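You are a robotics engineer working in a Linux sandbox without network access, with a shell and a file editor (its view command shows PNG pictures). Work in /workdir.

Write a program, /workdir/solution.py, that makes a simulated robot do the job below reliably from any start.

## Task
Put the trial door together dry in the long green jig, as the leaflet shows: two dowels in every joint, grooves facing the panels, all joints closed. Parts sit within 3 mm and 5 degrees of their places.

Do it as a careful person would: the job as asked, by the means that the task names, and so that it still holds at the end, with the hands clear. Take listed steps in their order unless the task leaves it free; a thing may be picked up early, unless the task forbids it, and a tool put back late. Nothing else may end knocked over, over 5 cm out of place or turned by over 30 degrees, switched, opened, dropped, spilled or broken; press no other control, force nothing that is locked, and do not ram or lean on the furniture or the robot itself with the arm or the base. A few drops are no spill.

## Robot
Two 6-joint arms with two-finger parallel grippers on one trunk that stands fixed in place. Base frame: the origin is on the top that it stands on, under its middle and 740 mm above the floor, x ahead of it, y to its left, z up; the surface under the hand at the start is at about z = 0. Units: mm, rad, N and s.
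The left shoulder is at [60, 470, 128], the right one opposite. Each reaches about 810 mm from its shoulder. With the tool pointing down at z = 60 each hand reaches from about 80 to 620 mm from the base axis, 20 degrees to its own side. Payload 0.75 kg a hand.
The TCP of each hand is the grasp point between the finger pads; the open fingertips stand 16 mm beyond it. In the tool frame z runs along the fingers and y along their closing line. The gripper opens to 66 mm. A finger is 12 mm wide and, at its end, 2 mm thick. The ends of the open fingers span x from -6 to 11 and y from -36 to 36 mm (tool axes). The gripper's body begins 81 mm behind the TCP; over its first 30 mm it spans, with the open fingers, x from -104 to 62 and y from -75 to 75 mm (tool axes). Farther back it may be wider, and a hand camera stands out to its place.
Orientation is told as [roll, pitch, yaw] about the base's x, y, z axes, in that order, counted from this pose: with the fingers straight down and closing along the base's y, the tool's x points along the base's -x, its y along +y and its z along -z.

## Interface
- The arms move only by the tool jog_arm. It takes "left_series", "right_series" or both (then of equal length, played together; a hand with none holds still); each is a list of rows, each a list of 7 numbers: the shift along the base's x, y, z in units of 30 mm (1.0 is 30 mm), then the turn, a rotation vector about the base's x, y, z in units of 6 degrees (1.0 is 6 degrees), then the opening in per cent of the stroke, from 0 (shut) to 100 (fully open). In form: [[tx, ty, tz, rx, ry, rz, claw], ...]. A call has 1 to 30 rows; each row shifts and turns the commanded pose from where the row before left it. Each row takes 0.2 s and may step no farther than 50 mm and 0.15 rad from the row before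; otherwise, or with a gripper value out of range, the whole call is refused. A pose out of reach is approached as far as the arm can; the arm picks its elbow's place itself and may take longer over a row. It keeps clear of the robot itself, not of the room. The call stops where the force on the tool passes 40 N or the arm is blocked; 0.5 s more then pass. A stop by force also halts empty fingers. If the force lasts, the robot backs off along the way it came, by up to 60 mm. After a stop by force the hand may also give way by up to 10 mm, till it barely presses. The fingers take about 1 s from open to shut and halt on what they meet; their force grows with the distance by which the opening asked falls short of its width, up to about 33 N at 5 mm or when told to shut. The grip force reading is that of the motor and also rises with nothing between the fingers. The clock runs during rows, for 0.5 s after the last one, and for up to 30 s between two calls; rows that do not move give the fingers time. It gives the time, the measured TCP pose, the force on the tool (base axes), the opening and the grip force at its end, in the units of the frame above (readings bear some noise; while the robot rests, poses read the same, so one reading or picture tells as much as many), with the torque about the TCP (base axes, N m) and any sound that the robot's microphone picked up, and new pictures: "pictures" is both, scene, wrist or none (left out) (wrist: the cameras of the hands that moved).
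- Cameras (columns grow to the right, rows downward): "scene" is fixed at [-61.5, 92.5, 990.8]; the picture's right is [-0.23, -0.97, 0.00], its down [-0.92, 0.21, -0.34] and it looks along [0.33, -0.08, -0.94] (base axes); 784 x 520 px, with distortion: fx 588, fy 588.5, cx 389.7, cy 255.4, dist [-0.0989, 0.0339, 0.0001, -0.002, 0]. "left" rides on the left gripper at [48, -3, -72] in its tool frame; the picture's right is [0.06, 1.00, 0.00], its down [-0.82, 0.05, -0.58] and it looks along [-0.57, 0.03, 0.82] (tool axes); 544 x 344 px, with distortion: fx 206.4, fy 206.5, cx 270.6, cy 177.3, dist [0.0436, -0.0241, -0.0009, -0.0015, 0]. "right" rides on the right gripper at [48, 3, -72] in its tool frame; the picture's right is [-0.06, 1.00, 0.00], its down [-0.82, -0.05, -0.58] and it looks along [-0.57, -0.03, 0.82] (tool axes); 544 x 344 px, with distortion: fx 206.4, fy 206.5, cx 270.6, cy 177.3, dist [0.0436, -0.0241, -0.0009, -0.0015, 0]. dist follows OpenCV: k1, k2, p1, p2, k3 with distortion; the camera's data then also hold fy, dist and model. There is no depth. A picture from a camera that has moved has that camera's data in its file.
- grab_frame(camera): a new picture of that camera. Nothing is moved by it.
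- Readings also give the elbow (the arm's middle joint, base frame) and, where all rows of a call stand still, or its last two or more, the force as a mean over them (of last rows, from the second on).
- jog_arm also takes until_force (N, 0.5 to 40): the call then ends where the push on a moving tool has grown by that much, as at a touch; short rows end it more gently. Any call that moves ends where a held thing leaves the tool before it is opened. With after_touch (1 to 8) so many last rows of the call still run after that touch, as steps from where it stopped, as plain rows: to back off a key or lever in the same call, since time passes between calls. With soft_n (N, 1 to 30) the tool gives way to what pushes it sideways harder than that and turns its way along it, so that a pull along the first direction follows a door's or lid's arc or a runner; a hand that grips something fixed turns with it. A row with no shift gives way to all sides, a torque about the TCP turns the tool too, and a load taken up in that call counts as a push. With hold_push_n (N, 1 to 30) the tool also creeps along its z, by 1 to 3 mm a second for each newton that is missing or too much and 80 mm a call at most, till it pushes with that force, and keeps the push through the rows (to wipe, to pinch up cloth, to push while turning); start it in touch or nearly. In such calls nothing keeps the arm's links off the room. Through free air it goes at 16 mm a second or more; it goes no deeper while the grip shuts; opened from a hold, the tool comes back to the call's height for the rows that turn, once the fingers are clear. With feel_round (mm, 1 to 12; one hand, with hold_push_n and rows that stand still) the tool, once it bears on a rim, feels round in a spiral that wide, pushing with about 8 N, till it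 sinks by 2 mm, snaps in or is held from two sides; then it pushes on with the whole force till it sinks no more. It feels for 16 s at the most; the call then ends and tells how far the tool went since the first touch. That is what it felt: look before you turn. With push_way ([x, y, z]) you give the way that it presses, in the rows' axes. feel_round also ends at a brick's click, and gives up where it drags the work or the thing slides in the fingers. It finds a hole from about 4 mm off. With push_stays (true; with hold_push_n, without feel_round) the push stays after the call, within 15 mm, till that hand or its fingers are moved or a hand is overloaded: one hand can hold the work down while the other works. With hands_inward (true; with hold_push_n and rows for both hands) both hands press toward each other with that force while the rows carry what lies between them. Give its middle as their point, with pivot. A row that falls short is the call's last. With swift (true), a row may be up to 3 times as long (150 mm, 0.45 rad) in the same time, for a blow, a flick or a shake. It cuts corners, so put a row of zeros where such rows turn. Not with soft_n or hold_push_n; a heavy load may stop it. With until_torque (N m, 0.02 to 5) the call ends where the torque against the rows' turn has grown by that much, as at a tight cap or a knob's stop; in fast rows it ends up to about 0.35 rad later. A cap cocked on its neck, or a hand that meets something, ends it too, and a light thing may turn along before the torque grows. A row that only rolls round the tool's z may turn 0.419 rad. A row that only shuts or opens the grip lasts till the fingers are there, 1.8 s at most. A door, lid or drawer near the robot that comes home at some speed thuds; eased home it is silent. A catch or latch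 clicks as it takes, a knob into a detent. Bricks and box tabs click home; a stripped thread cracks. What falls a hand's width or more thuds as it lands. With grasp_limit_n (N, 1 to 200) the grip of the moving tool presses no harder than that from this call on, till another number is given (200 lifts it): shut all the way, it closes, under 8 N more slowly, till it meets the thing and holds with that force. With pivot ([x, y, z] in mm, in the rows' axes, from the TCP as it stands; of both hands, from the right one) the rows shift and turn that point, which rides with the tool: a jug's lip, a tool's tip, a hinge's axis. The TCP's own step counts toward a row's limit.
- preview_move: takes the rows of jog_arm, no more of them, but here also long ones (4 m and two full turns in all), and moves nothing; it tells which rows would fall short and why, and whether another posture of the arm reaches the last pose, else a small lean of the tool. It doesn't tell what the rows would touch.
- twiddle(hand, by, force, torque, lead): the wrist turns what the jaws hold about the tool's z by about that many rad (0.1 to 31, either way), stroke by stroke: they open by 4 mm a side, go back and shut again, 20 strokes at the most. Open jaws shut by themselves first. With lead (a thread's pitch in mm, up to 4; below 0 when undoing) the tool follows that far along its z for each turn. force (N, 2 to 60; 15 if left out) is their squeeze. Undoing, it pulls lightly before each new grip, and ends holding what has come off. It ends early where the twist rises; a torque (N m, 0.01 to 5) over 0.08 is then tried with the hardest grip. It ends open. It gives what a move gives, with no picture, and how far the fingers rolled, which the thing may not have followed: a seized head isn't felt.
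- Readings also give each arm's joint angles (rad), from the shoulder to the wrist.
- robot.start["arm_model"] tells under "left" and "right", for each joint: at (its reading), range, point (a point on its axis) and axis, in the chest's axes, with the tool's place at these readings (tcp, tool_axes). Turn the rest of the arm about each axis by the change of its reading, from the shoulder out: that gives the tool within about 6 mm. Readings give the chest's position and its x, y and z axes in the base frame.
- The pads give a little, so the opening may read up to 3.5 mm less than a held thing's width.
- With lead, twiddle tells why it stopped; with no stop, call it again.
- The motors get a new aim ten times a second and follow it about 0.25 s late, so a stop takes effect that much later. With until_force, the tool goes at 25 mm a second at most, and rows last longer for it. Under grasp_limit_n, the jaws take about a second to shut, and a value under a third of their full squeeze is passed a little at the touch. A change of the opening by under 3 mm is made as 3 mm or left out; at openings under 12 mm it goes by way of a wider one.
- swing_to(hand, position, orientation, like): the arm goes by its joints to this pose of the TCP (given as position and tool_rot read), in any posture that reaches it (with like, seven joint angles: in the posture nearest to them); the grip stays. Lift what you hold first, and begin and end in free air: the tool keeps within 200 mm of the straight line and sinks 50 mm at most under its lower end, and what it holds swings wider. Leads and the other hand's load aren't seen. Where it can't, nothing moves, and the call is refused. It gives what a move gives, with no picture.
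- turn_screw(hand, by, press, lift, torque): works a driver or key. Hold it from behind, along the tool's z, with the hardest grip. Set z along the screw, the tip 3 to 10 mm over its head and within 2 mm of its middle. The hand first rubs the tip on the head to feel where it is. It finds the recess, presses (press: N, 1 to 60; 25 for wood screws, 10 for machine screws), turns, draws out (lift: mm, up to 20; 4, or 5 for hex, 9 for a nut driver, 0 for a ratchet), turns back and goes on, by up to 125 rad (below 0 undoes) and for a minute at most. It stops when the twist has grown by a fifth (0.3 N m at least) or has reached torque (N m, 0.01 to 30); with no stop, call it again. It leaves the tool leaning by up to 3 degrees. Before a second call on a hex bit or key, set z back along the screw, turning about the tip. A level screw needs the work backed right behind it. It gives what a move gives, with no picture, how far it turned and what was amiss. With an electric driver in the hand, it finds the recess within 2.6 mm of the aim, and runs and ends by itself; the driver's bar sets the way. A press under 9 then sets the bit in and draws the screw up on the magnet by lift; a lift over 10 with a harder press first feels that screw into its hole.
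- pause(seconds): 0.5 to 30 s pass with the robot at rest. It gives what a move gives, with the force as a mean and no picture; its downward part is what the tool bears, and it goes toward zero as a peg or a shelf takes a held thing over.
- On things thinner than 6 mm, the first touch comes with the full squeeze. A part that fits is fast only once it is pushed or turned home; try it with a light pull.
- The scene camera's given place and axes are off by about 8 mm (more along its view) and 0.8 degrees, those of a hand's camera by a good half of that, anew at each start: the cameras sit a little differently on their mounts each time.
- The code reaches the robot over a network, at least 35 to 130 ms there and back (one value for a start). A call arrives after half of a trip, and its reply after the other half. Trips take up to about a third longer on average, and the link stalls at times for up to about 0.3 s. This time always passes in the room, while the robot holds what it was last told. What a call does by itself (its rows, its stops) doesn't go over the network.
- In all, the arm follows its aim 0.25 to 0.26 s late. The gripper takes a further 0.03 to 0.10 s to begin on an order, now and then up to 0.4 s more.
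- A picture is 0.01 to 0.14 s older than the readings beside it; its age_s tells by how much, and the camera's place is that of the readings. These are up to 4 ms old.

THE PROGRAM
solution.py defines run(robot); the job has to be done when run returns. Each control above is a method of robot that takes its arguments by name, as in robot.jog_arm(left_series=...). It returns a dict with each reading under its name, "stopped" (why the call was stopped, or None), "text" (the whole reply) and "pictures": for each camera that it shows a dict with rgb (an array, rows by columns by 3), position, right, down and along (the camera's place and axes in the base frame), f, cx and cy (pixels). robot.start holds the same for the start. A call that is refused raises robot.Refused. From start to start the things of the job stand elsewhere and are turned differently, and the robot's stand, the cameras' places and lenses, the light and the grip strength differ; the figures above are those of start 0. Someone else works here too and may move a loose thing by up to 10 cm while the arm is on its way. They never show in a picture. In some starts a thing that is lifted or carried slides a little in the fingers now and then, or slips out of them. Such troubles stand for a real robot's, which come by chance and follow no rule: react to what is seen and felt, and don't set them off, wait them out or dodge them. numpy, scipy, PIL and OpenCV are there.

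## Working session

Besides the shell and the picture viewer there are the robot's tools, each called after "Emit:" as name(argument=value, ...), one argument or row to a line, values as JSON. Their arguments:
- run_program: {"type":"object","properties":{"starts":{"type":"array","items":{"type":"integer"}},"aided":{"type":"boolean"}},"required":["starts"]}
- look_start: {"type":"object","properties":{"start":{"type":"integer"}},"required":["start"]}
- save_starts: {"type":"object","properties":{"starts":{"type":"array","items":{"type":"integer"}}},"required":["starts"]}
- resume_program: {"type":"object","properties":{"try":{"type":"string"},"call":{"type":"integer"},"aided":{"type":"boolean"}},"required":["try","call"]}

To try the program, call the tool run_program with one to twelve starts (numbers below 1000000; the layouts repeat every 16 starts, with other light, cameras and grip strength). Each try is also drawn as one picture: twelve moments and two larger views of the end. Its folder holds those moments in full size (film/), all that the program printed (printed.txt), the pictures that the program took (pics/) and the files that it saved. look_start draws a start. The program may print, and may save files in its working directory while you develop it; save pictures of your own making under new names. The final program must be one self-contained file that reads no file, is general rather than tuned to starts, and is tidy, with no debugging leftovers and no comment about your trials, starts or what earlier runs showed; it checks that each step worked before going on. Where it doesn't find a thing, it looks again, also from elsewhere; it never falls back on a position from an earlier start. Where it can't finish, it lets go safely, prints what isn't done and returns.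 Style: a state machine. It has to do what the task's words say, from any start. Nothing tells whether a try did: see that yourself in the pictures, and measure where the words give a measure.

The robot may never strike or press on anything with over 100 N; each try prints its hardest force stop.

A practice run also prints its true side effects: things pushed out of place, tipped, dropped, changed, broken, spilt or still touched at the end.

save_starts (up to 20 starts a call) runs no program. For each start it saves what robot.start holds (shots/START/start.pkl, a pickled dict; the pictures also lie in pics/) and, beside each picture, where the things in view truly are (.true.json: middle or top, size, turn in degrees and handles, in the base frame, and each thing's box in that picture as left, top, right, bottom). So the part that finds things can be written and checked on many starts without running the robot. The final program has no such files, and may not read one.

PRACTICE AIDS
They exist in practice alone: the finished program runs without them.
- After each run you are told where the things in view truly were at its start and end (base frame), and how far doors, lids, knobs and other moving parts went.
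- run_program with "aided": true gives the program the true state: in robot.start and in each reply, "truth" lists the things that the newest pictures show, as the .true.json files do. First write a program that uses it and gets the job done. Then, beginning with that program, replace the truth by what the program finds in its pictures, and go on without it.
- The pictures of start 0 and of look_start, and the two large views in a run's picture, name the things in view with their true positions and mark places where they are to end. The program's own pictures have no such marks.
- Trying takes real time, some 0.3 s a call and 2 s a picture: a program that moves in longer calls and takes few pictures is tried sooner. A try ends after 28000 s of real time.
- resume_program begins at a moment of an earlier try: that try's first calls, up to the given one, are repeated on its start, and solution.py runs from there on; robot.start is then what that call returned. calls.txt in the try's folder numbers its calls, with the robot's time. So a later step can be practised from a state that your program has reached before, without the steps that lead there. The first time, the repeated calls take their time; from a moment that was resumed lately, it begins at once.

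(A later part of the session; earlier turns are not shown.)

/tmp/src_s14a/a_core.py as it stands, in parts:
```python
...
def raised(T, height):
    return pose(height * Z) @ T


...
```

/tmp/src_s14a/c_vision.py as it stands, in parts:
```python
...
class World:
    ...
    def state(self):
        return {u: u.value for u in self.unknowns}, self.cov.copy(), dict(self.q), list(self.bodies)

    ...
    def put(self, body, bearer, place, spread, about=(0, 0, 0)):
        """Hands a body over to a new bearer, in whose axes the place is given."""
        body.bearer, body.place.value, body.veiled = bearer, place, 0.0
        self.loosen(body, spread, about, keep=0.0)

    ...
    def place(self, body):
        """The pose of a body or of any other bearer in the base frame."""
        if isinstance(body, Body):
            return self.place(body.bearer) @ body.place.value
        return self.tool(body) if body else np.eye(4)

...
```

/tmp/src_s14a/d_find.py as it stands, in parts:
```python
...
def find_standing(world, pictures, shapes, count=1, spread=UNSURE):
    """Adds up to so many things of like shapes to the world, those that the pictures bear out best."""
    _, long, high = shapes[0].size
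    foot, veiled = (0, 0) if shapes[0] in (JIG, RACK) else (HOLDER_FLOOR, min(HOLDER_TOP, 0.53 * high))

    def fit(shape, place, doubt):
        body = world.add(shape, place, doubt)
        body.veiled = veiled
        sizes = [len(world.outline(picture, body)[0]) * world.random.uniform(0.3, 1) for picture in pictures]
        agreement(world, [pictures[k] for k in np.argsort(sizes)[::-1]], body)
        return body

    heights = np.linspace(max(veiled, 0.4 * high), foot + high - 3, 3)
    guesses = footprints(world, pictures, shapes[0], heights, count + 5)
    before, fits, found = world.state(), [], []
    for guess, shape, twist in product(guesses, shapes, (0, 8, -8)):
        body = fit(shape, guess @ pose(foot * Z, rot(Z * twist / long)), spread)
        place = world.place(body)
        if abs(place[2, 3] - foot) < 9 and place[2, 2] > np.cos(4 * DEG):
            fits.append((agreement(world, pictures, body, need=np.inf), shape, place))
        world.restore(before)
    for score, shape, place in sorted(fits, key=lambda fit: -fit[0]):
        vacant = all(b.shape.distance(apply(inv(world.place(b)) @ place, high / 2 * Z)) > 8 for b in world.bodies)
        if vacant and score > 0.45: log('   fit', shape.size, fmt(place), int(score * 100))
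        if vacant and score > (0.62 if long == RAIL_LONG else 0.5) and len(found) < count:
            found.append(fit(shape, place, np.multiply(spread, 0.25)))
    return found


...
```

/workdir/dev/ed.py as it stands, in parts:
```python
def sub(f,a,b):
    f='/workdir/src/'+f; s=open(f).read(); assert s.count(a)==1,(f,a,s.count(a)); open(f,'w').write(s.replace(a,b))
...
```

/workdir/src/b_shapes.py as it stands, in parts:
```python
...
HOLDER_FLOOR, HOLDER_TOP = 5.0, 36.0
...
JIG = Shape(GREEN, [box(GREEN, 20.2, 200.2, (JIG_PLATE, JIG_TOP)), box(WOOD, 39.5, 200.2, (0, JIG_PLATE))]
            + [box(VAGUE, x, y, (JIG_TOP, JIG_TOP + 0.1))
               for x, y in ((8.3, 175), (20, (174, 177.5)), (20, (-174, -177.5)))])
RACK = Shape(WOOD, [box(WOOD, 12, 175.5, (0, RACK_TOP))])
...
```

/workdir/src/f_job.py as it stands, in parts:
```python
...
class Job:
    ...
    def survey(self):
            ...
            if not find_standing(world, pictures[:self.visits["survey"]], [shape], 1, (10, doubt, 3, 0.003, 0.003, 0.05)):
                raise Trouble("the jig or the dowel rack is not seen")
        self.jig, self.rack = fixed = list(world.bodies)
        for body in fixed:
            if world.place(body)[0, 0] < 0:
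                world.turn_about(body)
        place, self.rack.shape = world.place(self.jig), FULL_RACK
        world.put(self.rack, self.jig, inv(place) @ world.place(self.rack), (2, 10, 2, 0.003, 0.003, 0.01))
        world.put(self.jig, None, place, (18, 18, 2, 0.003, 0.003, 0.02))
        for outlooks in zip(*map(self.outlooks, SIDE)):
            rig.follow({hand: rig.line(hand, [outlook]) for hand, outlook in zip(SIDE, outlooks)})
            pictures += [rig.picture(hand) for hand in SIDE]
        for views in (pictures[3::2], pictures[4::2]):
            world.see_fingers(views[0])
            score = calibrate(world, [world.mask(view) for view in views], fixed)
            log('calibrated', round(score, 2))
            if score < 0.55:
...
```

```bash
cd /workdir && cat dev/t_jig.py dev/t_survey.py dev/mk.py dev/go.py dev/rec.py
```

```text
"""t_jig.py run... : first scene picture: jig and rack fits"""
exec(open('/workdir/dev/dbg.py').read())
F=[]
def log(*a):
    if a[0].strip()=='fit': F.append(a)
for name in sys.argv[1:]:
    r=Run(name); n=r.pics()[0]
    class R: start=r[0]
    rig=Rig(R); rig.take(r[n]); w=rig.world; p=w.mask(Picture('scene',r[n]['pictures']['scene'],r[n])); out=''
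    g=footprints(w,[p],JIG,np.linspace(14.4,33,3),2)[0]
    for d in (5,30):
        s=w.state(); F.clear(); find_standing(w,[p],[JIG],1,(10,d,3,0.003,0.003,0.05)); out+=' | %d: '%d+' '.join('%s %d'%(f[2].split(']')[0],f[3]) for f in F[:1])
        F.clear(); find_standing(w,[p],[RACK],1,(10,30,3,0.003,0.003,0.05)); out+=' R '+' '.join('%s %d'%(f[2].split(']')[0],f[3]) for f in F[:1]); w.restore(s)
    print(name,fmt(g),out,flush=True)
"""t_survey.py run... : replays the recorded calls through the survey"""
exec(open('/workdir/dev/dbg.py').read())
import os
S=[]
def log(*a):
    if os.environ.get('V'): print(*a)
    if a[0] in('calibrated','rack'): S.append(' '.join(str(np.round(x,2)) if not isinstance(x,str) else x[:4] for x in a))
def save(*a): pass
class Replay:
    Refused=KeyError
    def __init__(s,r): s.r=r; s.start=r[0]; s.pics=r.pics(); s.n=0
    def grab_frame(s,camera):
        s.n=s.pics.pop(0); assert camera in s.r[s.n]['pictures']; return s.r[s.n]
    def __getattr__(s,k): return lambda **kw: s.r[s.pics[0]]
for name in sys.argv[1:]:
    t0=time.time(); j=Job(Replay(Run(name))); S.clear()
    while j.state!='choose': j.visits[j.state]+=1; j.state=getattr(j,j.state)()
    w=j.world; J=inv(w.place(j.jig)); names={v:k for k,v in globals().items() if isinstance(v,Shape)}
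    print(name,'%.0fs'%(time.time()-t0),np.round(w.place(j.jig)[:2,3]),*S,' '.join('%s%s'%(names[b.shape][:3],np.round((J@w.place(b))[:2,3]).astype(int)) for b in w.bodies[1:] if b.shape is not DOWEL),flush=True)
"""mk.py script [try call]: builds solution.py from src, the recorder and a dev script."""
import sys,glob,pickle,base64
s=''.join(open(f).read() for f in sorted(glob.glob('/workdir/src/[a-z]_*.py')))
if len(sys.argv)>1:
    s+=open('/workdir/dev/rec.py').read()+open(sys.argv[1]).read()
if len(sys.argv)>2:
    ck=pickle.loads(b''.join(open(f,'rb').read() for f in sorted(glob.glob(f'/workdir/runs/{sys.argv[2]}/ck.*'))))[1]; n=int(sys.argv[3])
    s+='\nRESUME=(%d,%r)\n'%(n,base64.b64encode(ck[n]))
open('/workdir/solution.py','w').write(s); compile(s,'solution','exec')
@recorded
def run(robot):
    if 'RESUME' in globals():
        job=resume(robot)
        if 'time_s' in robot.start: job.rig.take(robot.start)
    else: job=Job(robot)
    try: job.run()
    finally:
        print('state',job.state,job.piece and job.piece.name,'done',len(job.done))


import pickle, time, traceback, io, base64, zlib
np.set_printoptions(precision=2,suppress=True,linewidth=200)
_LOG=open('log.txt','w')
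_REC=[]
_BASE=[0]
_T0=[0]; CAP=6000
def ncall(): return _BASE[0]+len(_REC)-1
def log(*a): print('[%d]'%ncall(),*a,file=_LOG,flush=True)
def fmt(T): return '%s %s'%(np.round(T[:3,3],1),np.round(Rotation.from_matrix(T[:3,:3]).as_euler('xyz',degrees=True),2))
def fd(d): return np.round(np.r_[d[:3],d[3:]/DEG],2)
def extra(t): return [l for l in t.split('\n') if not l.startswith(('left_','right_','chest','time_s')) and 'joints allow' not in l]
class Recorder:
    def __init__(s,robot): s._r=robot; s.start=robot.start; s.Refused=robot.Refused; _REC.append(('start',{},robot.start))
    def __getattr__(s,n):
        def f(**k):
            if len(_REC)<3: _T0[0]=time.time()
            if time.time()-_T0[0]>CAP: raise SystemError('real time is up')
            r=getattr(s._r,n)(**k); _REC.append((n,k,r))
            if r.get('stopped'): log('STOP',r['stopped'][:150])
            return r
        return f
class _P(pickle.Pickler):
    def persistent_id(s,o):
        if isinstance(o,Recorder): return 'ROBOT'
        if isinstance(o,Shape) or (isinstance(o,type) and o.__module__==Shape.__module__):
            return next(k for k,v in globals().items() if v is o)
def dumps(o):
    b=io.BytesIO(); _P(b).dump(o); return zlib.compress(b.getvalue(),1)
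_CK={}
def save(o,name=''):
    _CK[ncall()]=dumps(o); log('CHECKPOINT',name)
def resume(robot):
    class U(pickle.Unpickler):
        def persistent_load(s,k): return robot if k=='ROBOT' else globals()[k]
    _BASE[0]=RESUME[0]
    return U(io.BytesIO(zlib.decompress(base64.b64decode(RESUME[1])))).load()
def _pack():
    out=[]
    for n,k,r in _REC:
        r=dict(r); r['pictures']={c:dict(p,rgb=cv2.imencode('.png',np.ascontiguousarray(p['rgb']))[1]) for c,p in (r.get('pictures') or {}).items()}
        out.append((n,k,r))
    for name,o in (('rec',out),('ck',(_BASE[0],_CK))):
        b=pickle.dumps(o)
        for i in range(0,len(b),30000000): open('%s.%02d'%(name,i//30000000),'wb').write(b[i:i+30000000])
def recorded(main):
    def run(robot):
        t0=time.time()
        try: main(Recorder(robot))
        except Exception: log(traceback.format_exc()); print(traceback.format_exc()[-300:])
        log('real',time.time()-t0); _pack()
    return run
PEEK=False
def peek(job):
    if PEEK and job.piece.support.shape is not LOWER_RAIL or job.piece.shape is UPPER_RAIL:
        for h in (OTHER[job.hand],job.hand): job.rig.robot.grab_frame(camera=h)
        save(job)
```

```bash
cd /workdir && cat dev/ed.py dev/par2 && python3 - <<'E'
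exec(open('/workdir/dev/ed.py').read())
sub('d_find.py','''    foot, veiled = (0, 0) if shapes[0] in (JIG, RACK) else (HOLDER_FLOOR, min(HOLDER_TOP, 0.53 * high))
''','''    foot, veiled, leeway = (0, 0, 30) if shapes[0] in (JIG, RACK) else (HOLDER_FLOOR, min(HOLDER_TOP, 0.53 * high), 9)
''')
sub('d_find.py','''- foot) < 9 and''','''- foot) < leeway and''')
sub('f_job.py','''        world.put(self.jig, None, place, (18, 18, 2, 0.003, 0.003, 0.02))''','''        world.put(self.jig, None, raised(place, -place[2, 3]), (18, 18, 2, 0.003, 0.003, 0.02))''')
E
ls runs | tr '\n' ' '; python3 dev/t_jig.py 041_start45
```

```text
def sub(f,a,b):
    f='/workdir/src/'+f; s=open(f).read(); assert s.count(a)==1,(f,a,s.count(a)); open(f,'w').write(s.replace(a,b))
def between(f,a,b,new):
    """replace from the start of a up to the start of b"""
    f='/workdir/src/'+f; s=open(f).read(); assert s.count(a)==1,(f,a,s.count(a)); i=s.index(a); j=s.index(b,i+1) if b else len(s); open(f,'w').write(s[:i]+new+s[j:])
#!/bin/bash
# par2 script args... : splits the args over two cores
export OMP_NUM_THREADS=1 OPENBLAS_NUM_THREADS=1
s=$1; shift
python3 $s $(printf '%s\n' "$@" | awk 'NR%2') > /tmp/o1 2>&1 & python3 $s $(printf '%s\n' "$@" | awk 'NR%2==0') > /tmp/o2 2>&1; wait; cat /tmp/o1 /tmp/o2
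002_start0 003_start0 004_start0 005_start0 005_start9 006_start0 006_start6 006_start9 007_start0 007_start1 007_start10 007_start11 007_start14 007_start2 007_start3 007_start4 007_start5 007_start6 007_start7 007_start8 008_start0 009_start0 010_start0 011_start0 012_start0 013_start0 014_start0 015_start0 015_start1 015_start7 016_start0 016_start1 016_start2 016_start7 017_start7 018_start7 019_start0 019_start1 019_start2 019_start3 019_start4 019_start5 019_start6 019_start7 020_start2 021_start2 022_start2 023_start2 024_start2 024_start3 025_start2 025_start3 026_start2 026_start6 027_start0 027_start1 027_start10 027_start11 027_start14 027_start2 027_start3 027_start4 027_start5 027_start6 027_start8 027_start9 028_start0 028_start1 028_start10 028_start11 028_start2 028_start3 028_start4 028_start5 028_start6 028_start7 028_start8 028_start9 029_start0 029_start1 029_start12 029_start13 029_start15 029_start2 029_start3 029_start4 029_start5 029_start6 029_start7 029_start8 030_start1 030_start3 031_start1 031_start12 031_start15 031_start3 031_start4 031_start6 032_start1 032_start12 032_start15 032_start3 032_start4 032_start6 033_start16 033_start17 033_start19 033_start20 033_start21 033_start22 033_start23 033_start24 033_start26 033_start27 033_start28 033_start30 034_start27 035_start27 036_start27 037_start27 038_start27 039_start27 040_start27 041_start32 041_start33 041_start34 041_start35 041_start36 041_start37 041_start38 041_start39 041_start40 041_start44 041_start45 041_start47 042_start34 042_start40 043_start34 043_start40 044_start40 041_start45 [321.   7.   0.] [0.   0.   0.86]  | 5: [316.6   6.   10.7 92 R [217.8  13.5   0.  76 | 30: [316.7   6.   10.7 92 R [217.8  13.6   0.1 76
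```

```bash
cd /workdir && timeout 560 dev/par2 dev/t_survey.py 041_start45 041_start33 041_start38 041_start34 041_start47 041_start36
```

```text
041_start45 86s [332.  -2.] cali 0.86 cali 0.82 rack [0.79 0.  ] scen 0.88 RAC[-100    0] UPP[  46 -248] LOW[ 46 249] PAN[  31 -374] PAN[  29 -314] STI[ 96 336] STI[-55 335] MUN[ 20 335]
041_start38 81s [317.  48.] cali 0.8 cali 0.82 rack [0.81 0.  ] scen 0.86 RAC[-100    0] UPP[  46 -248] LOW[-190  149] PAN[  30 -317] PAN[  30 -373] STI[ 95 335] STI[-56 334] MUN[ 20 334]
041_start47 81s [324.  -4.] cali 0.87 cali 0.85 rack [0.76 0.  ] scen 0.9 RAC[-100    0] UPP[  46 -248] LOW[ 46 248] PAN[  30 -317] PAN[  31 -374] STI[ 95 335] STI[-55 335] MUN[ 20 334]
Traceback (most recent call last):
  File "/workdir/dev/t_survey.py", line 17, in <module>
    while j.state!='choose': j.visits[j.state]+=1; j.state=getattr(j,j.state)()
                                                           ~~~~~~~~~~~~~~~~~~^^
  File "<string>", line 1496, in take_stock
  File "<string>", line 982, in picture
  File "/workdir/dev/t_survey.py", line 13, in grab_frame
    s.n=s.pics.pop(0); assert camera in s.r[s.n]['pictures']; return s.r[s.n]
                              ^^^^^^^^^^^^^^^^^^^^^^^^^^^^^^
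AssertionError
```

```bash
cd /workdir && python3 dev/mk.py dev/go.py && cp -r src /tmp/src_s15a
```

```text
(no output)
```

Emit:
run_program(
  starts=[48,49,50,51,52,53,54,55,56,57,59,60],
)

```text
start 48: the program ran to its end; ended at 2320 s after 1413 calls; force stops 1, the hardest at 40 N; side effects: none; picture: runs/045_start48/film.png
truly, at the start (base frame, mm): 
truly, at the end (base frame, mm): 
Not done: dowel under the right stile, dowel under the right stile, right stile, right panel, muntin, left panel, left stile, dowel in the left stile, dowel in the left stile, dowel in the muntin, dowel in the muntin, dowel in the right stile, dowel in the right stile, top rail (the part is not home)
state None dowel under the right stile done 5

start 49: the program ran to its end; ended at 2255 s after 990 calls; force stops 1, the hardest at 40 N; side effects: none; picture: runs/045_start49/film.png
truly, at the start (base frame, mm): 
truly, at the end (base frame, mm): 
Not done: dowel in the muntin, dowel in the right stile, dowel in the right stile, top rail (the part is not home)
state None dowel in the muntin done 15

start 50: the program ran to its end; ended at 2458 s after 1007 calls; force stops 0; side effects: none; picture: runs/045_start50/film.png
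truly, at the start (base frame, mm): 
truly, at the end (base frame, mm): white door stile middle [320.0, 1.0, 33.0], turned -90.0 degrees; white door stile middle [320.0, 2.0, 255.0], turned -90.0 degrees; white end rail middle [320.0, 153.0, 144.0], turned -90.0 degrees; white middle rail middle [320.0, 1.0, 144.0], turned 90.0 degrees; white end rail middle [320.0, -150.0, 144.0], turned 90.0 degrees; green door panel middle [320.0, -74.0, 144.0], turned -90.0 degrees; green door panel middle [320.0, 77.0, 144.0], turned 90.0 degrees; bored rail middle [355.0, -534.0, 26.0], turned -90.0 degrees; bored rail middle [296.0, -531.0, 26.0], turned -90.0 degrees; bored rail middle [414.0, -529.0, 26.0], turned -89.0 degrees; bored rail middle [237.0, -534.0, 26.0], turned -90.0 degrees; bored rail middle [473.0, -535.0, 26.0], turned -89.0 degrees; blue-taped backing block middle [492.0, -770.0, 21.0], turned 90.0 degrees; leaflet middle [649.0, -770.0, 133.0], turned -90.0 degrees
The door is together.
state None top rail done 19

start 51: the program ran to its end; ended at 2943 s after 1244 calls; force stops 0; side effects: none; picture: runs/045_start51/film.png
truly, at the start (base frame, mm): 
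truly, at the end (base frame, mm): white door stile middle [320.0, 1.0, 33.0], turned -90.0 degrees; white door stile middle [320.0, 2.0, 255.0], turned -90.0 degrees; white end rail middle [320.0, 153.0, 144.0], turned -90.0 degrees; white middle rail middle [320.0, 2.0, 144.0], turned 90.0 degrees; white end rail middle [320.0, -151.0, 144.0], turned 91.0 degrees; green door panel middle [320.0, -75.0, 144.0], turned -90.0 degrees; green door panel middle [320.0, 77.0, 144.0], turned 90.0 degrees; bored rail middle [355.0, -534.0, 26.0], turned -90.0 degrees; bored rail middle [296.0, -531.0, 26.0], turned -90.0 degrees; bored rail middle [414.0, -529.0, 26.0], turned -89.0 degrees; bored rail middle [237.0, -534.0, 26.0], turned -90.0 degrees; bored rail middle [473.0, -535.0, 26.0], turned -89.0 degrees; blue-taped backing block middle [492.0, -770.0, 21.0], turned 90.0 degrees; leaflet middle [649.0, -770.0, 133.0], turned -90.0 degrees
The door is together.
state None top rail done 19

start 52: the program ran to its end; ended at 2456 s after 1013 calls; force stops 0; side effects: none; picture: runs/045_start52/film.png
truly, at the start (base frame, mm): 
truly, at the end (base frame, mm): white door stile middle [320.0, 1.0, 33.0], turned 90.0 degrees; white door stile middle [320.0, 2.0, 255.0], turned -90.0 degrees; white end rail middle [320.0, 154.0, 144.0], turned -89.0 degrees; white middle rail middle [320.0, 2.0, 144.0], turned 90.0 degrees; white end rail middle [320.0, -151.0, 144.0], turned 90.0 degrees; green door panel middle [320.0, -74.0, 144.0], turned -90.0 degrees; green door panel middle [320.0, 77.0, 144.0], turned 90.0 degrees; bored rail middle [355.0, -534.0, 26.0], turned -90.0 degrees; bored rail middle [296.0, -531.0, 26.0], turned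 -90.0 degrees; bored rail middle [414.0, -529.0, 26.0], turned -89.0 degrees; bored rail middle [237.0, -534.0, 26.0], turned -90.0 degrees; bored rail middle [473.0, -535.0, 26.0], turned -89.0 degrees; blue-taped backing block middle [492.0, -770.0, 21.0], turned 90.0 degrees; leaflet middle [649.0, -770.0, 133.0], turned -90.0 degrees
The door is together.
state None top rail done 19

start 53: the program ran to its end; ended at 2076 s after 872 calls; force stops 0; side effects: none; picture: runs/045_start53/film.png
truly, at the start (base frame, mm): 
truly, at the end (base frame, mm): 
Not done: dowel in the left stile, dowel in the muntin, dowel in the muntin, dowel in the right stile, dowel in the right stile, top rail (the part is not home)
state None dowel in the left stile done 13

start 54: the program ran to its end; ended at 2162 s after 919 calls; force stops 0; side effects: none; picture: runs/045_start54/film.png
truly, at the start (base frame, mm): 
truly, at the end (base frame, mm): 
Not done: dowel in the muntin, dowel in the muntin, dowel in the right stile, dowel in the right stile, top rail (the part is not home)
state None dowel in the muntin done 14

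start 55: the program ran to its end; ended at 2606 s after 1080 calls; force stops 0; side effects: none; picture: runs/045_start55/film.png
truly, at the start (base frame, mm): 
truly, at the end (base frame, mm): white door stile middle [320.0, 100.0, 33.0], turned 90.0 degrees; white door stile middle [320.0, 100.0, 255.0], turned -90.0 degrees; white end rail middle [320.0, 252.0, 144.0], turned -90.0 degrees; white middle rail middle [320.0, 100.0, 144.0], turned 90.0 degrees; white end rail middle [321.0, -52.0, 144.0], turned 90.0 degrees; green door panel middle [320.0, 176.0, 144.0], turned 90.0 degrees; green door panel middle [320.0, 24.0, 144.0], turned -90.0 degrees; bored rail middle [355.0, -434.0, 26.0], turned -90.0 degrees; bored rail middle [296.0, -431.0, 26.0], turned -90.0 degrees; bored rail middle [414.0, -429.0, 26.0], turned -89.0 degrees; bored rail middle [237.0, -434.0, 26.0], turned -90.0 degrees; bored rail middle [473.0, -435.0, 26.0], turned -89.0 degrees; blue-taped backing block middle [492.0, -670.0, 21.0], turned 90.0 degrees; leaflet middle [649.0, -670.0, 133.0], turned -90.0 degrees
The door is together.
state None top rail done 19

start 56: the program ran to its end; ended at 2535 s after 1050 calls; force stops 0; side effects: none; picture: runs/045_start56/film.png
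truly, at the start (base frame, mm): 
truly, at the end (base frame, mm): white door stile middle [320.0, 50.0, 33.0], turned 90.0 degrees; white door stile middle [319.0, 49.0, 255.0], turned -90.0 degrees; white end rail middle [320.0, 202.0, 144.0], turned -90.0 degrees; white middle rail middle [320.0, 49.0, 144.0], turned 89.0 degrees; white end rail middle [319.0, -102.0, 144.0], turned 91.0 degrees; green door panel middle [320.0, 126.0, 144.0], turned 90.0 degrees; green door panel middle [319.0, -26.0, 144.0], turned -90.0 degrees; bored rail middle [355.0, -484.0, 26.0], turned -90.0 degrees; bored rail middle [296.0, -481.0, 26.0], turned -90.0 degrees; bored rail middle [414.0, -479.0, 26.0], turned -89.0 degrees; bored rail middle [237.0, -484.0, 26.0], turned -90.0 degrees; bored rail middle [473.0, -485.0, 26.0], turned -89.0 degrees; blue-taped backing block middle [492.0, -720.0, 21.0], turned 90.0 degrees; leaflet middle [649.0, -720.0, 133.0], turned -90.0 degrees
The door is together.
state None top rail done 19

start 57: the program ran to its end; ended at 2369 s after 958 calls; force stops 0; side effects: none; picture: runs/045_start57/film.png
truly, at the start (base frame, mm): 
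truly, at the end (base frame, mm): white door stile middle [320.0, 0.0, 33.0], turned -90.0 degrees; white door stile middle [320.0, 1.0, 255.0], turned -90.0 degrees; white end rail middle [320.0, 152.0, 144.0], turned -89.0 degrees; white middle rail middle [320.0, 0.0, 144.0], turned 90.0 degrees; white end rail middle [320.0, -152.0, 144.0], turned 90.0 degrees; green door panel middle [320.0, -76.0, 144.0], turned -90.0 degrees; green door panel middle [320.0, 76.0, 144.0], turned 90.0 degrees; bored rail middle [355.0, -534.0, 26.0], turned -90.0 degrees; bored rail middle [296.0, -531.0, 26.0], turned -90.0 degrees; bored rail middle [414.0, -529.0, 26.0], turned -89.0 degrees; bored rail middle [237.0, -534.0, 26.0], turned -90.0 degrees; bored rail middle [473.0, -535.0, 26.0], turned -89.0 degrees; blue-taped backing block middle [492.0, -770.0, 21.0], turned 90.0 degrees; leaflet middle [649.0, -770.0, 133.0], turned -90.0 degrees
The door is together.
state None top rail done 19

start 59: the program ran to its end; ended at 3909 s after 1660 calls; force stops 0; side effects: door rail is still touched; picture: runs/045_start59/film.png
truly, at the start (base frame, mm): 
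truly, at the end (base frame, mm): 
state poise right stile done 11
, in play
    self.take(self.robot.jog_arm(**series))
              ~~~~~~~~~~~~~~~~~~^^^^^^^^^^
  File "solution.py", line 1980, in f
    if time.time()-_T0[0]>CAP: raise SystemError('real time is up')
                               ^^^^^^^^^^^^^^^^^^^^^^^^^^^^^^^^^^^^
SystemError: real time is up

start 60: the program ran to its end; ended at 2619 s after 1125 calls; force stops 0; side effects: none; picture: runs/045_start60/film.png
truly, at the start (base frame, mm): 
truly, at the end (base frame, mm): white door stile middle [320.0, 51.0, 33.0], turned -90.0 degrees; white door stile middle [319.0, 51.0, 255.0], turned -90.0 degrees; white end rail middle [320.0, 203.0, 144.0], turned -90.0 degrees; white middle rail middle [320.0, 51.0, 144.0], turned -91.0 degrees; white end rail middle [319.0, -101.0, 144.0], turned 90.0 degrees; green door panel middle [320.0, 127.0, 144.0], turned 90.0 degrees; green door panel middle [319.0, -24.0, 144.0], turned -90.0 degrees; bored rail middle [355.0, -484.0, 26.0], turned -90.0 degrees; bored rail middle [296.0, -481.0, 26.0], turned -90.0 degrees; bored rail middle [414.0, -479.0, 26.0], turned -89.0 degrees; bored rail middle [237.0, -484.0, 26.0], turned -90.0 degrees; bored rail middle [473.0, -485.0, 26.0], turned -89.0 degrees; blue-taped backing block middle [492.0, -720.0, 21.0], turned 90.0 degrees; leaflet middle [649.0, -720.0, 133.0], turned -90.0 degrees
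The door is together.
state None top rail done 19
```

```bash
cd /workdir && cat dev/lq dev/lr; for s in 48 49 53 54 59; do echo "== $s"; grep -E "TROUBLE|RESULT|STOP|real" runs/045_start$s/log.txt | cut -c1-130 | tail -n 32; done
```

```text
#!/bin/bash
# lq run from to: terse log
/workdir/dev/lr $1 $2 $3 130 | grep -v ' fit \|lead\|nudge\| grip\| look\|width\| watch\|## [cglprs][ahroeul][aeilorswc]' 
#!/bin/bash
# lr run from to [width]: log lines between two calls
grep -v 'CHECKPOINT $' /workdir/runs/$1/log.txt | sed 's/np.float64//g; s/CHECKPOINT/##/; s/  */ /g' | awk -v a=$2 -v b=$3 -F'[][]' '/^\[[0-9]+\]/{n=$2} n>=a && n<=b' | cut -c1-${4:-170}
== 48
[502] TROUBLE poise the part cannot be brought into line
[557] TROUBLE poise the part cannot be brought into line
[612] TROUBLE poise the part cannot be brought into line
[667] TROUBLE poise the part cannot be brought into line
[696]   RESULT dowel under the muntin [0. 0. 0. 0. 0. 0.] 1 0.9
[744] TROUBLE press the part does not go home
[744]   RESULT dowel under the right stile [-0.    0.   10.09  0.    0.    0.  ] 1 -0.3
[744] TROUBLE check the part is not home
[775] STOP stopped in row 21 (right hand): the force on the tool passed its limit at 40 N (the readings are from after the stop); 
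[791] TROUBLE press the part does not go home
[791]   RESULT dowel under the right stile [0.   0.   9.73 0.   0.   0.  ] 1 0.4
[791] TROUBLE check the part is not home
[852] TROUBLE lower the part does not enter
[909] TROUBLE lower the part does not enter
[966] TROUBLE lower the part does not enter
[1023] TROUBLE lower the part does not enter
[1077] TROUBLE poise the part cannot be brought into line
[1132] TROUBLE poise the part cannot be brought into line
[1187] TROUBLE poise the part cannot be brought into line
[1242] TROUBLE poise the part cannot be brought into line
[1297] TROUBLE poise the part cannot be brought into line
[1369] TROUBLE press the fingers have come off the part
[1369]   RESULT dowel under the right stile [-0.    0.   12.29  0.    0.    0.  ] 1 0.6
[1380] TROUBLE press the fingers have come off the part
[1380]   RESULT dowel under the right stile [-0.    0.   12.29  0.    0.    0.  ] 1 0.6
[1388] TROUBLE press the fingers have come off the part
[1388]   RESULT dowel under the right stile [-0.    0.   12.29  0.    0.    0.  ] 1 0.6
[1398] TROUBLE press the fingers have come off the part
[1398]   RESULT dowel under the right stile [-0.    0.   12.29  0.    0.    0.  ] 1 0.6
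[1409] TROUBLE press the fingers have come off the part
[1409]   RESULT dowel under the right stile [-0.    0.   12.29  0.    0.    0.  ] 1 0.6
[1412] real 2787.7000613212585
== 49
[242]   RESULT dowel under the muntin [0. 0. 0. 0. 0. 0.] 1 0.0
[292]   RESULT dowel under the right stile [0. 0. 0. 0. 0. 0.] 1 0.3
[332]   RESULT dowel under the right stile [0. 0. 0. 0. 0. 0.] 1 0.2
[363]   RESULT left stile [ 0.32  0.63 13.35 -0.21  0.09 -0.06] 0.97 0.5
[378]   RESULT left stile [-0.15 -0.45  0.33  0.15 -0.04  0.03] 0.96 -0.0
[417] TROUBLE lower the part does not enter
[436]   RESULT left panel [ 0.15 -0.35  0.01  0.35  0.02 -0.01] 0.93 0.3
[479] TROUBLE lower the part does not enter
[539]   RESULT muntin [-0.72  0.   15.99 -0.04 -0.28 -0.16] 0.85 -0.6
[550] STOP stopped in row 13 (left hand): the force on the tool passed its limit at 40 N (the readings are from after the stop); t
[558]   RESULT muntin [ 0.09  0.39  0.4  -0.11  0.03 -0.08] 0.86 0.2
[613]   RESULT right panel [-0.21  1.25  0.61  0.05 -0.08 -0.14] 0.88 0.0
[682]   RESULT right stile [ 0.56  1.02 12.38 -0.3   0.19  0.02] 0.84 0.6
[709]   RESULT right stile [ 0.15  0.58  0.02 -0.19  0.05  0.15] 0.79 0.1
[753]   RESULT dowel in the left stile [ 0.01  0.05 -0.08 -0.07  0.03  0.  ] 0.85 0.4
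[795]   RESULT dowel in the left stile [-0.22  0.31  0.07 -0.49 -0.35 -0.  ] 0.93 -0.6
[855]   RESULT dowel in the muntin [ 0.42  0.02  0.09 -0.03  0.67  0.  ] 0.89 0.5
[905] TROUBLE press the fingers have come off the part
[907]   RESULT dowel in the muntin [-1.01  0.26 13.64 -0.3  -1.4   0.01] 0.63 -2.2
[918] TROUBLE press the fingers have come off the part
[920]   RESULT dowel in the muntin [-1.18  0.38 13.63 -0.47 -1.77  0.01] 0.77 -1.7
[931] TROUBLE press the fingers have come off the part
[933]   RESULT dowel in the muntin [-1.34  0.4  13.56 -0.52 -2.05  0.01] 0.77 -1.8
[945] TROUBLE press the fingers have come off the part
[947]   RESULT dowel in the muntin [-1.38  0.36 13.57 -0.47 -2.2   0.02] 0.78 -1.4
[958] TROUBLE press the fingers have come off the part
[960]   RESULT dowel in the muntin [-1.42  0.36 13.6  -0.48 -2.26  0.02] 0.76 -1.7
[971] TROUBLE press the fingers have come off the part
[973]   RESULT dowel in the muntin [-1.46  0.3  13.65 -0.4  -2.34  0.02] 0.71 -1.7
[985] TROUBLE press the fingers have come off the part
[987]   RESULT dowel in the muntin [-1.51  0.25 13.68 -0.33 -2.38  0.02] 0.67 -2.3
[990] real 3000.1327974796295
== 53
[138]   RESULT dowel under the left stile [0. 0. 0. 0. 0. 0.] 1 0.2
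[221]   RESULT dowel under the muntin [0. 0. 0. 0. 0. 0.] 1 0.1
[256]   RESULT dowel under the muntin [0. 0. 0. 0. 0. 0.] 1 0.1
[292]   RESULT dowel under the right stile [0. 0. 0. 0. 0. 0.] 1 0.3
[333]   RESULT dowel under the right stile [0. 0. 0. 0. 0. 0.] 1 0.3
[362]   RESULT left stile [ 0.49 -0.5   5.4   0.23  0.2  -0.14] 0.95 0.8
[374]   RESULT left stile [-0.29  0.06 -0.06  0.02 -0.06 -0.06] 0.93 -0.1
[454] TROUBLE lower the part does not enter
[476]   RESULT left panel [-0.15  1.53 -0.34  0.   -0.06  0.03] 0.91 -0.0
[526] TROUBLE lower the part does not enter
[552]   RESULT muntin [-0.36  1.26  8.87 -0.46 -0.16 -0.02] 0.94 -0.1
[564]   RESULT muntin [ 0.23 -0.23  0.81  0.08  0.06 -0.34] 0.93 0.6
[607]   RESULT right panel [-0.23  0.04  0.27 -0.03 -0.05  0.05] 0.94 -0.2
[647] TROUBLE lower the part does not enter
[669]   RESULT right stile [ 0.62  0.39 13.61 -0.12  0.08  0.12] 0.9 -0.2
[693]   RESULT right stile [ 0.17  0.42  0.39 -0.11  0.03  0.11] 0.93 -0.6
[737]   RESULT dowel in the left stile [-0.12 -0.05  0.08  0.07 -0.19  0.  ] 0.79 0.4
[776] TROUBLE press the fingers have come off the part
[778]   RESULT dowel in the left stile [ 0.02  0.11 10.34  0.    0.    0.  ] 0.41 -0.1
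[791] TROUBLE press the fingers have come off the part
[793]   RESULT dowel in the left stile [ 0.    0.12 10.34  0.    0.    0.  ] 0.45 -0.4
[806] TROUBLE press the fingers have come off the part
[808]   RESULT dowel in the left stile [-0.18  0.1  10.35  0.01 -0.26  0.  ] 0.41 -0.7
[822] TROUBLE press the fingers have come off the part
[824]   RESULT dowel in the left stile [-0.25  0.08 10.37  0.05 -0.37  0.  ] 0.45 -0.9
[837] TROUBLE press the fingers have come off the part
[839]   RESULT dowel in the left stile [-0.26  0.08 10.37  0.05 -0.4   0.  ] 0.42 -0.7
[852] TROUBLE press the fingers have come off the part
[854]   RESULT dowel in the left stile [-0.32  0.25 10.37 -0.2  -0.47  0.  ] 0.49 -0.9
[867] TROUBLE press the fingers have come off the part
[869]   RESULT dowel in the left stile [-0.3   0.19 10.4  -0.1  -0.4   0.  ] 0.48 -1.0
[872] real 2793.768378019333
== 54
[100]   RESULT dowel under the left stile [0. 0. 0. 0. 0. 0.] 1 -0.0
[140]   RESULT dowel under the left stile [0. 0. 0. 0. 0. 0.] 1 0.2
[178]   RESULT dowel under the muntin [0. 0. 0. 0. 0. 0.] 1 0.0
[216]   RESULT dowel under the muntin [0. 0. 0. 0. 0. 0.] 1 -0.0
[257]   RESULT dowel under the right stile [0. 0. 0. 0. 0. 0.] 1 0.2
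[309]   RESULT dowel under the right stile [0. 0. 0. 0. 0. 0.] 1 -0.0
[339]   RESULT left stile [ 0.18  0.29 12.42 -0.1   0.03 -0.06] 0.92 0.5
[353]   RESULT left stile [-0.07 -0.45  0.19  0.16 -0.01  0.02] 0.9 0.2
[450]   RESULT left panel [ 0.1   0.78 -0.27  0.14  0.05 -0.07] 0.88 0.3
[492]   RESULT muntin [-0.11  0.15  9.2  -0.11 -0.1  -0.02] 0.93 -0.0
[504]   RESULT muntin [ 0.59 -0.32  0.56  0.09  0.16 -0.07] 0.95 0.7
[602]   RESULT right panel [-0.72  0.89  0.07  0.19 -0.13 -0.03] 0.96 -0.5
[650]   RESULT right stile [ 0.4   0.4  12.62 -0.12  0.12  0.12] 0.89 0.2
[672]   RESULT right stile [-0.08  0.77  0.48 -0.25 -0.01  0.08] 0.75 -0.3
[716]   RESULT dowel in the left stile [ 0.19 -0.11  0.19  0.17  0.31 -0.  ] 0.9 0.8
[757]   RESULT dowel in the left stile [ 0.06  0.28 -0.14 -0.43  0.1   0.  ] 0.79 0.3
[786] TROUBLE lower the part does not enter
[835] TROUBLE press the fingers have come off the part
[837]   RESULT dowel in the muntin [ 0.21 -0.01 15.06  0.    0.27  0.  ] 0.5 0.9
[848] TROUBLE press the fingers have come off the part
[850]   RESULT dowel in the muntin [ 0.03  0.01 15.   -0.03 -0.02  0.  ] 0.42 0.6
[861] TROUBLE press the fingers have come off the part
[863]   RESULT dowel in the muntin [-0.03  0.06 14.93 -0.11 -0.13  0.  ] 0.46 0.6
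[874] TROUBLE press the fingers have come off the part
[876]   RESULT dowel in the muntin [ 0.1   0.04 15.01 -0.06  0.04  0.  ] 0.4 1.0
[887] TROUBLE press the fingers have come off the part
[889]   RESULT dowel in the muntin [ 0.08  0.03 15.02 -0.06  0.06  0.  ] 0.34 0.7
[900] TROUBLE press the fingers have come off the part
[902]   RESULT dowel in the muntin [ 0.2   0.13 14.9  -0.21  0.22  0.  ] 0.46 0.9
[914] TROUBLE press the fingers have come off the part
[916]   RESULT dowel in the muntin [ 0.19  0.12 14.89 -0.19  0.2   0.  ] 0.44 1.1
[919] real 2786.009554386139
== 59
[540] TROUBLE lower the part does not enter
[557] TROUBLE lower the part does not enter
[584] TROUBLE lower the part does not enter
[598] TROUBLE lower the part does not enter
[624] TROUBLE lower the part does not enter
[636] TROUBLE lower the part does not enter
[649] TROUBLE lower the part does not enter
[663] TROUBLE lower the part does not enter
[680] TROUBLE lower the part does not enter
[711] TROUBLE lower the part does not enter
[738] TROUBLE lower the part does not enter
[770] TROUBLE lower the part does not enter
[796] TROUBLE lower the part does not enter
[818] TROUBLE lower the part does not enter
[847] TROUBLE lower the part does not enter
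[883] TROUBLE lower the part does not enter
[922] TROUBLE lower the part does not enter
[961] TROUBLE lower the part does not enter
[1000] TROUBLE lower the part does not enter
[1041] TROUBLE lower the part does not enter
[1083] TROUBLE lower the part does not enter
[1120] TROUBLE lower the part does not enter
[1152] TROUBLE lower the part does not enter
[1185] TROUBLE lower the part does not enter
[1228] TROUBLE poise the part cannot be brought into line
[1284] TROUBLE lower the part does not enter
[1341] TROUBLE lower the part does not enter
[1395] TROUBLE poise the part cannot be brought into line
[1515] TROUBLE poise the part cannot be brought into line
    if time.time()-_T0[0]>CAP: raise SystemError('real time is up')
SystemError: real time is up
[1660] real 6004.039971828461
```

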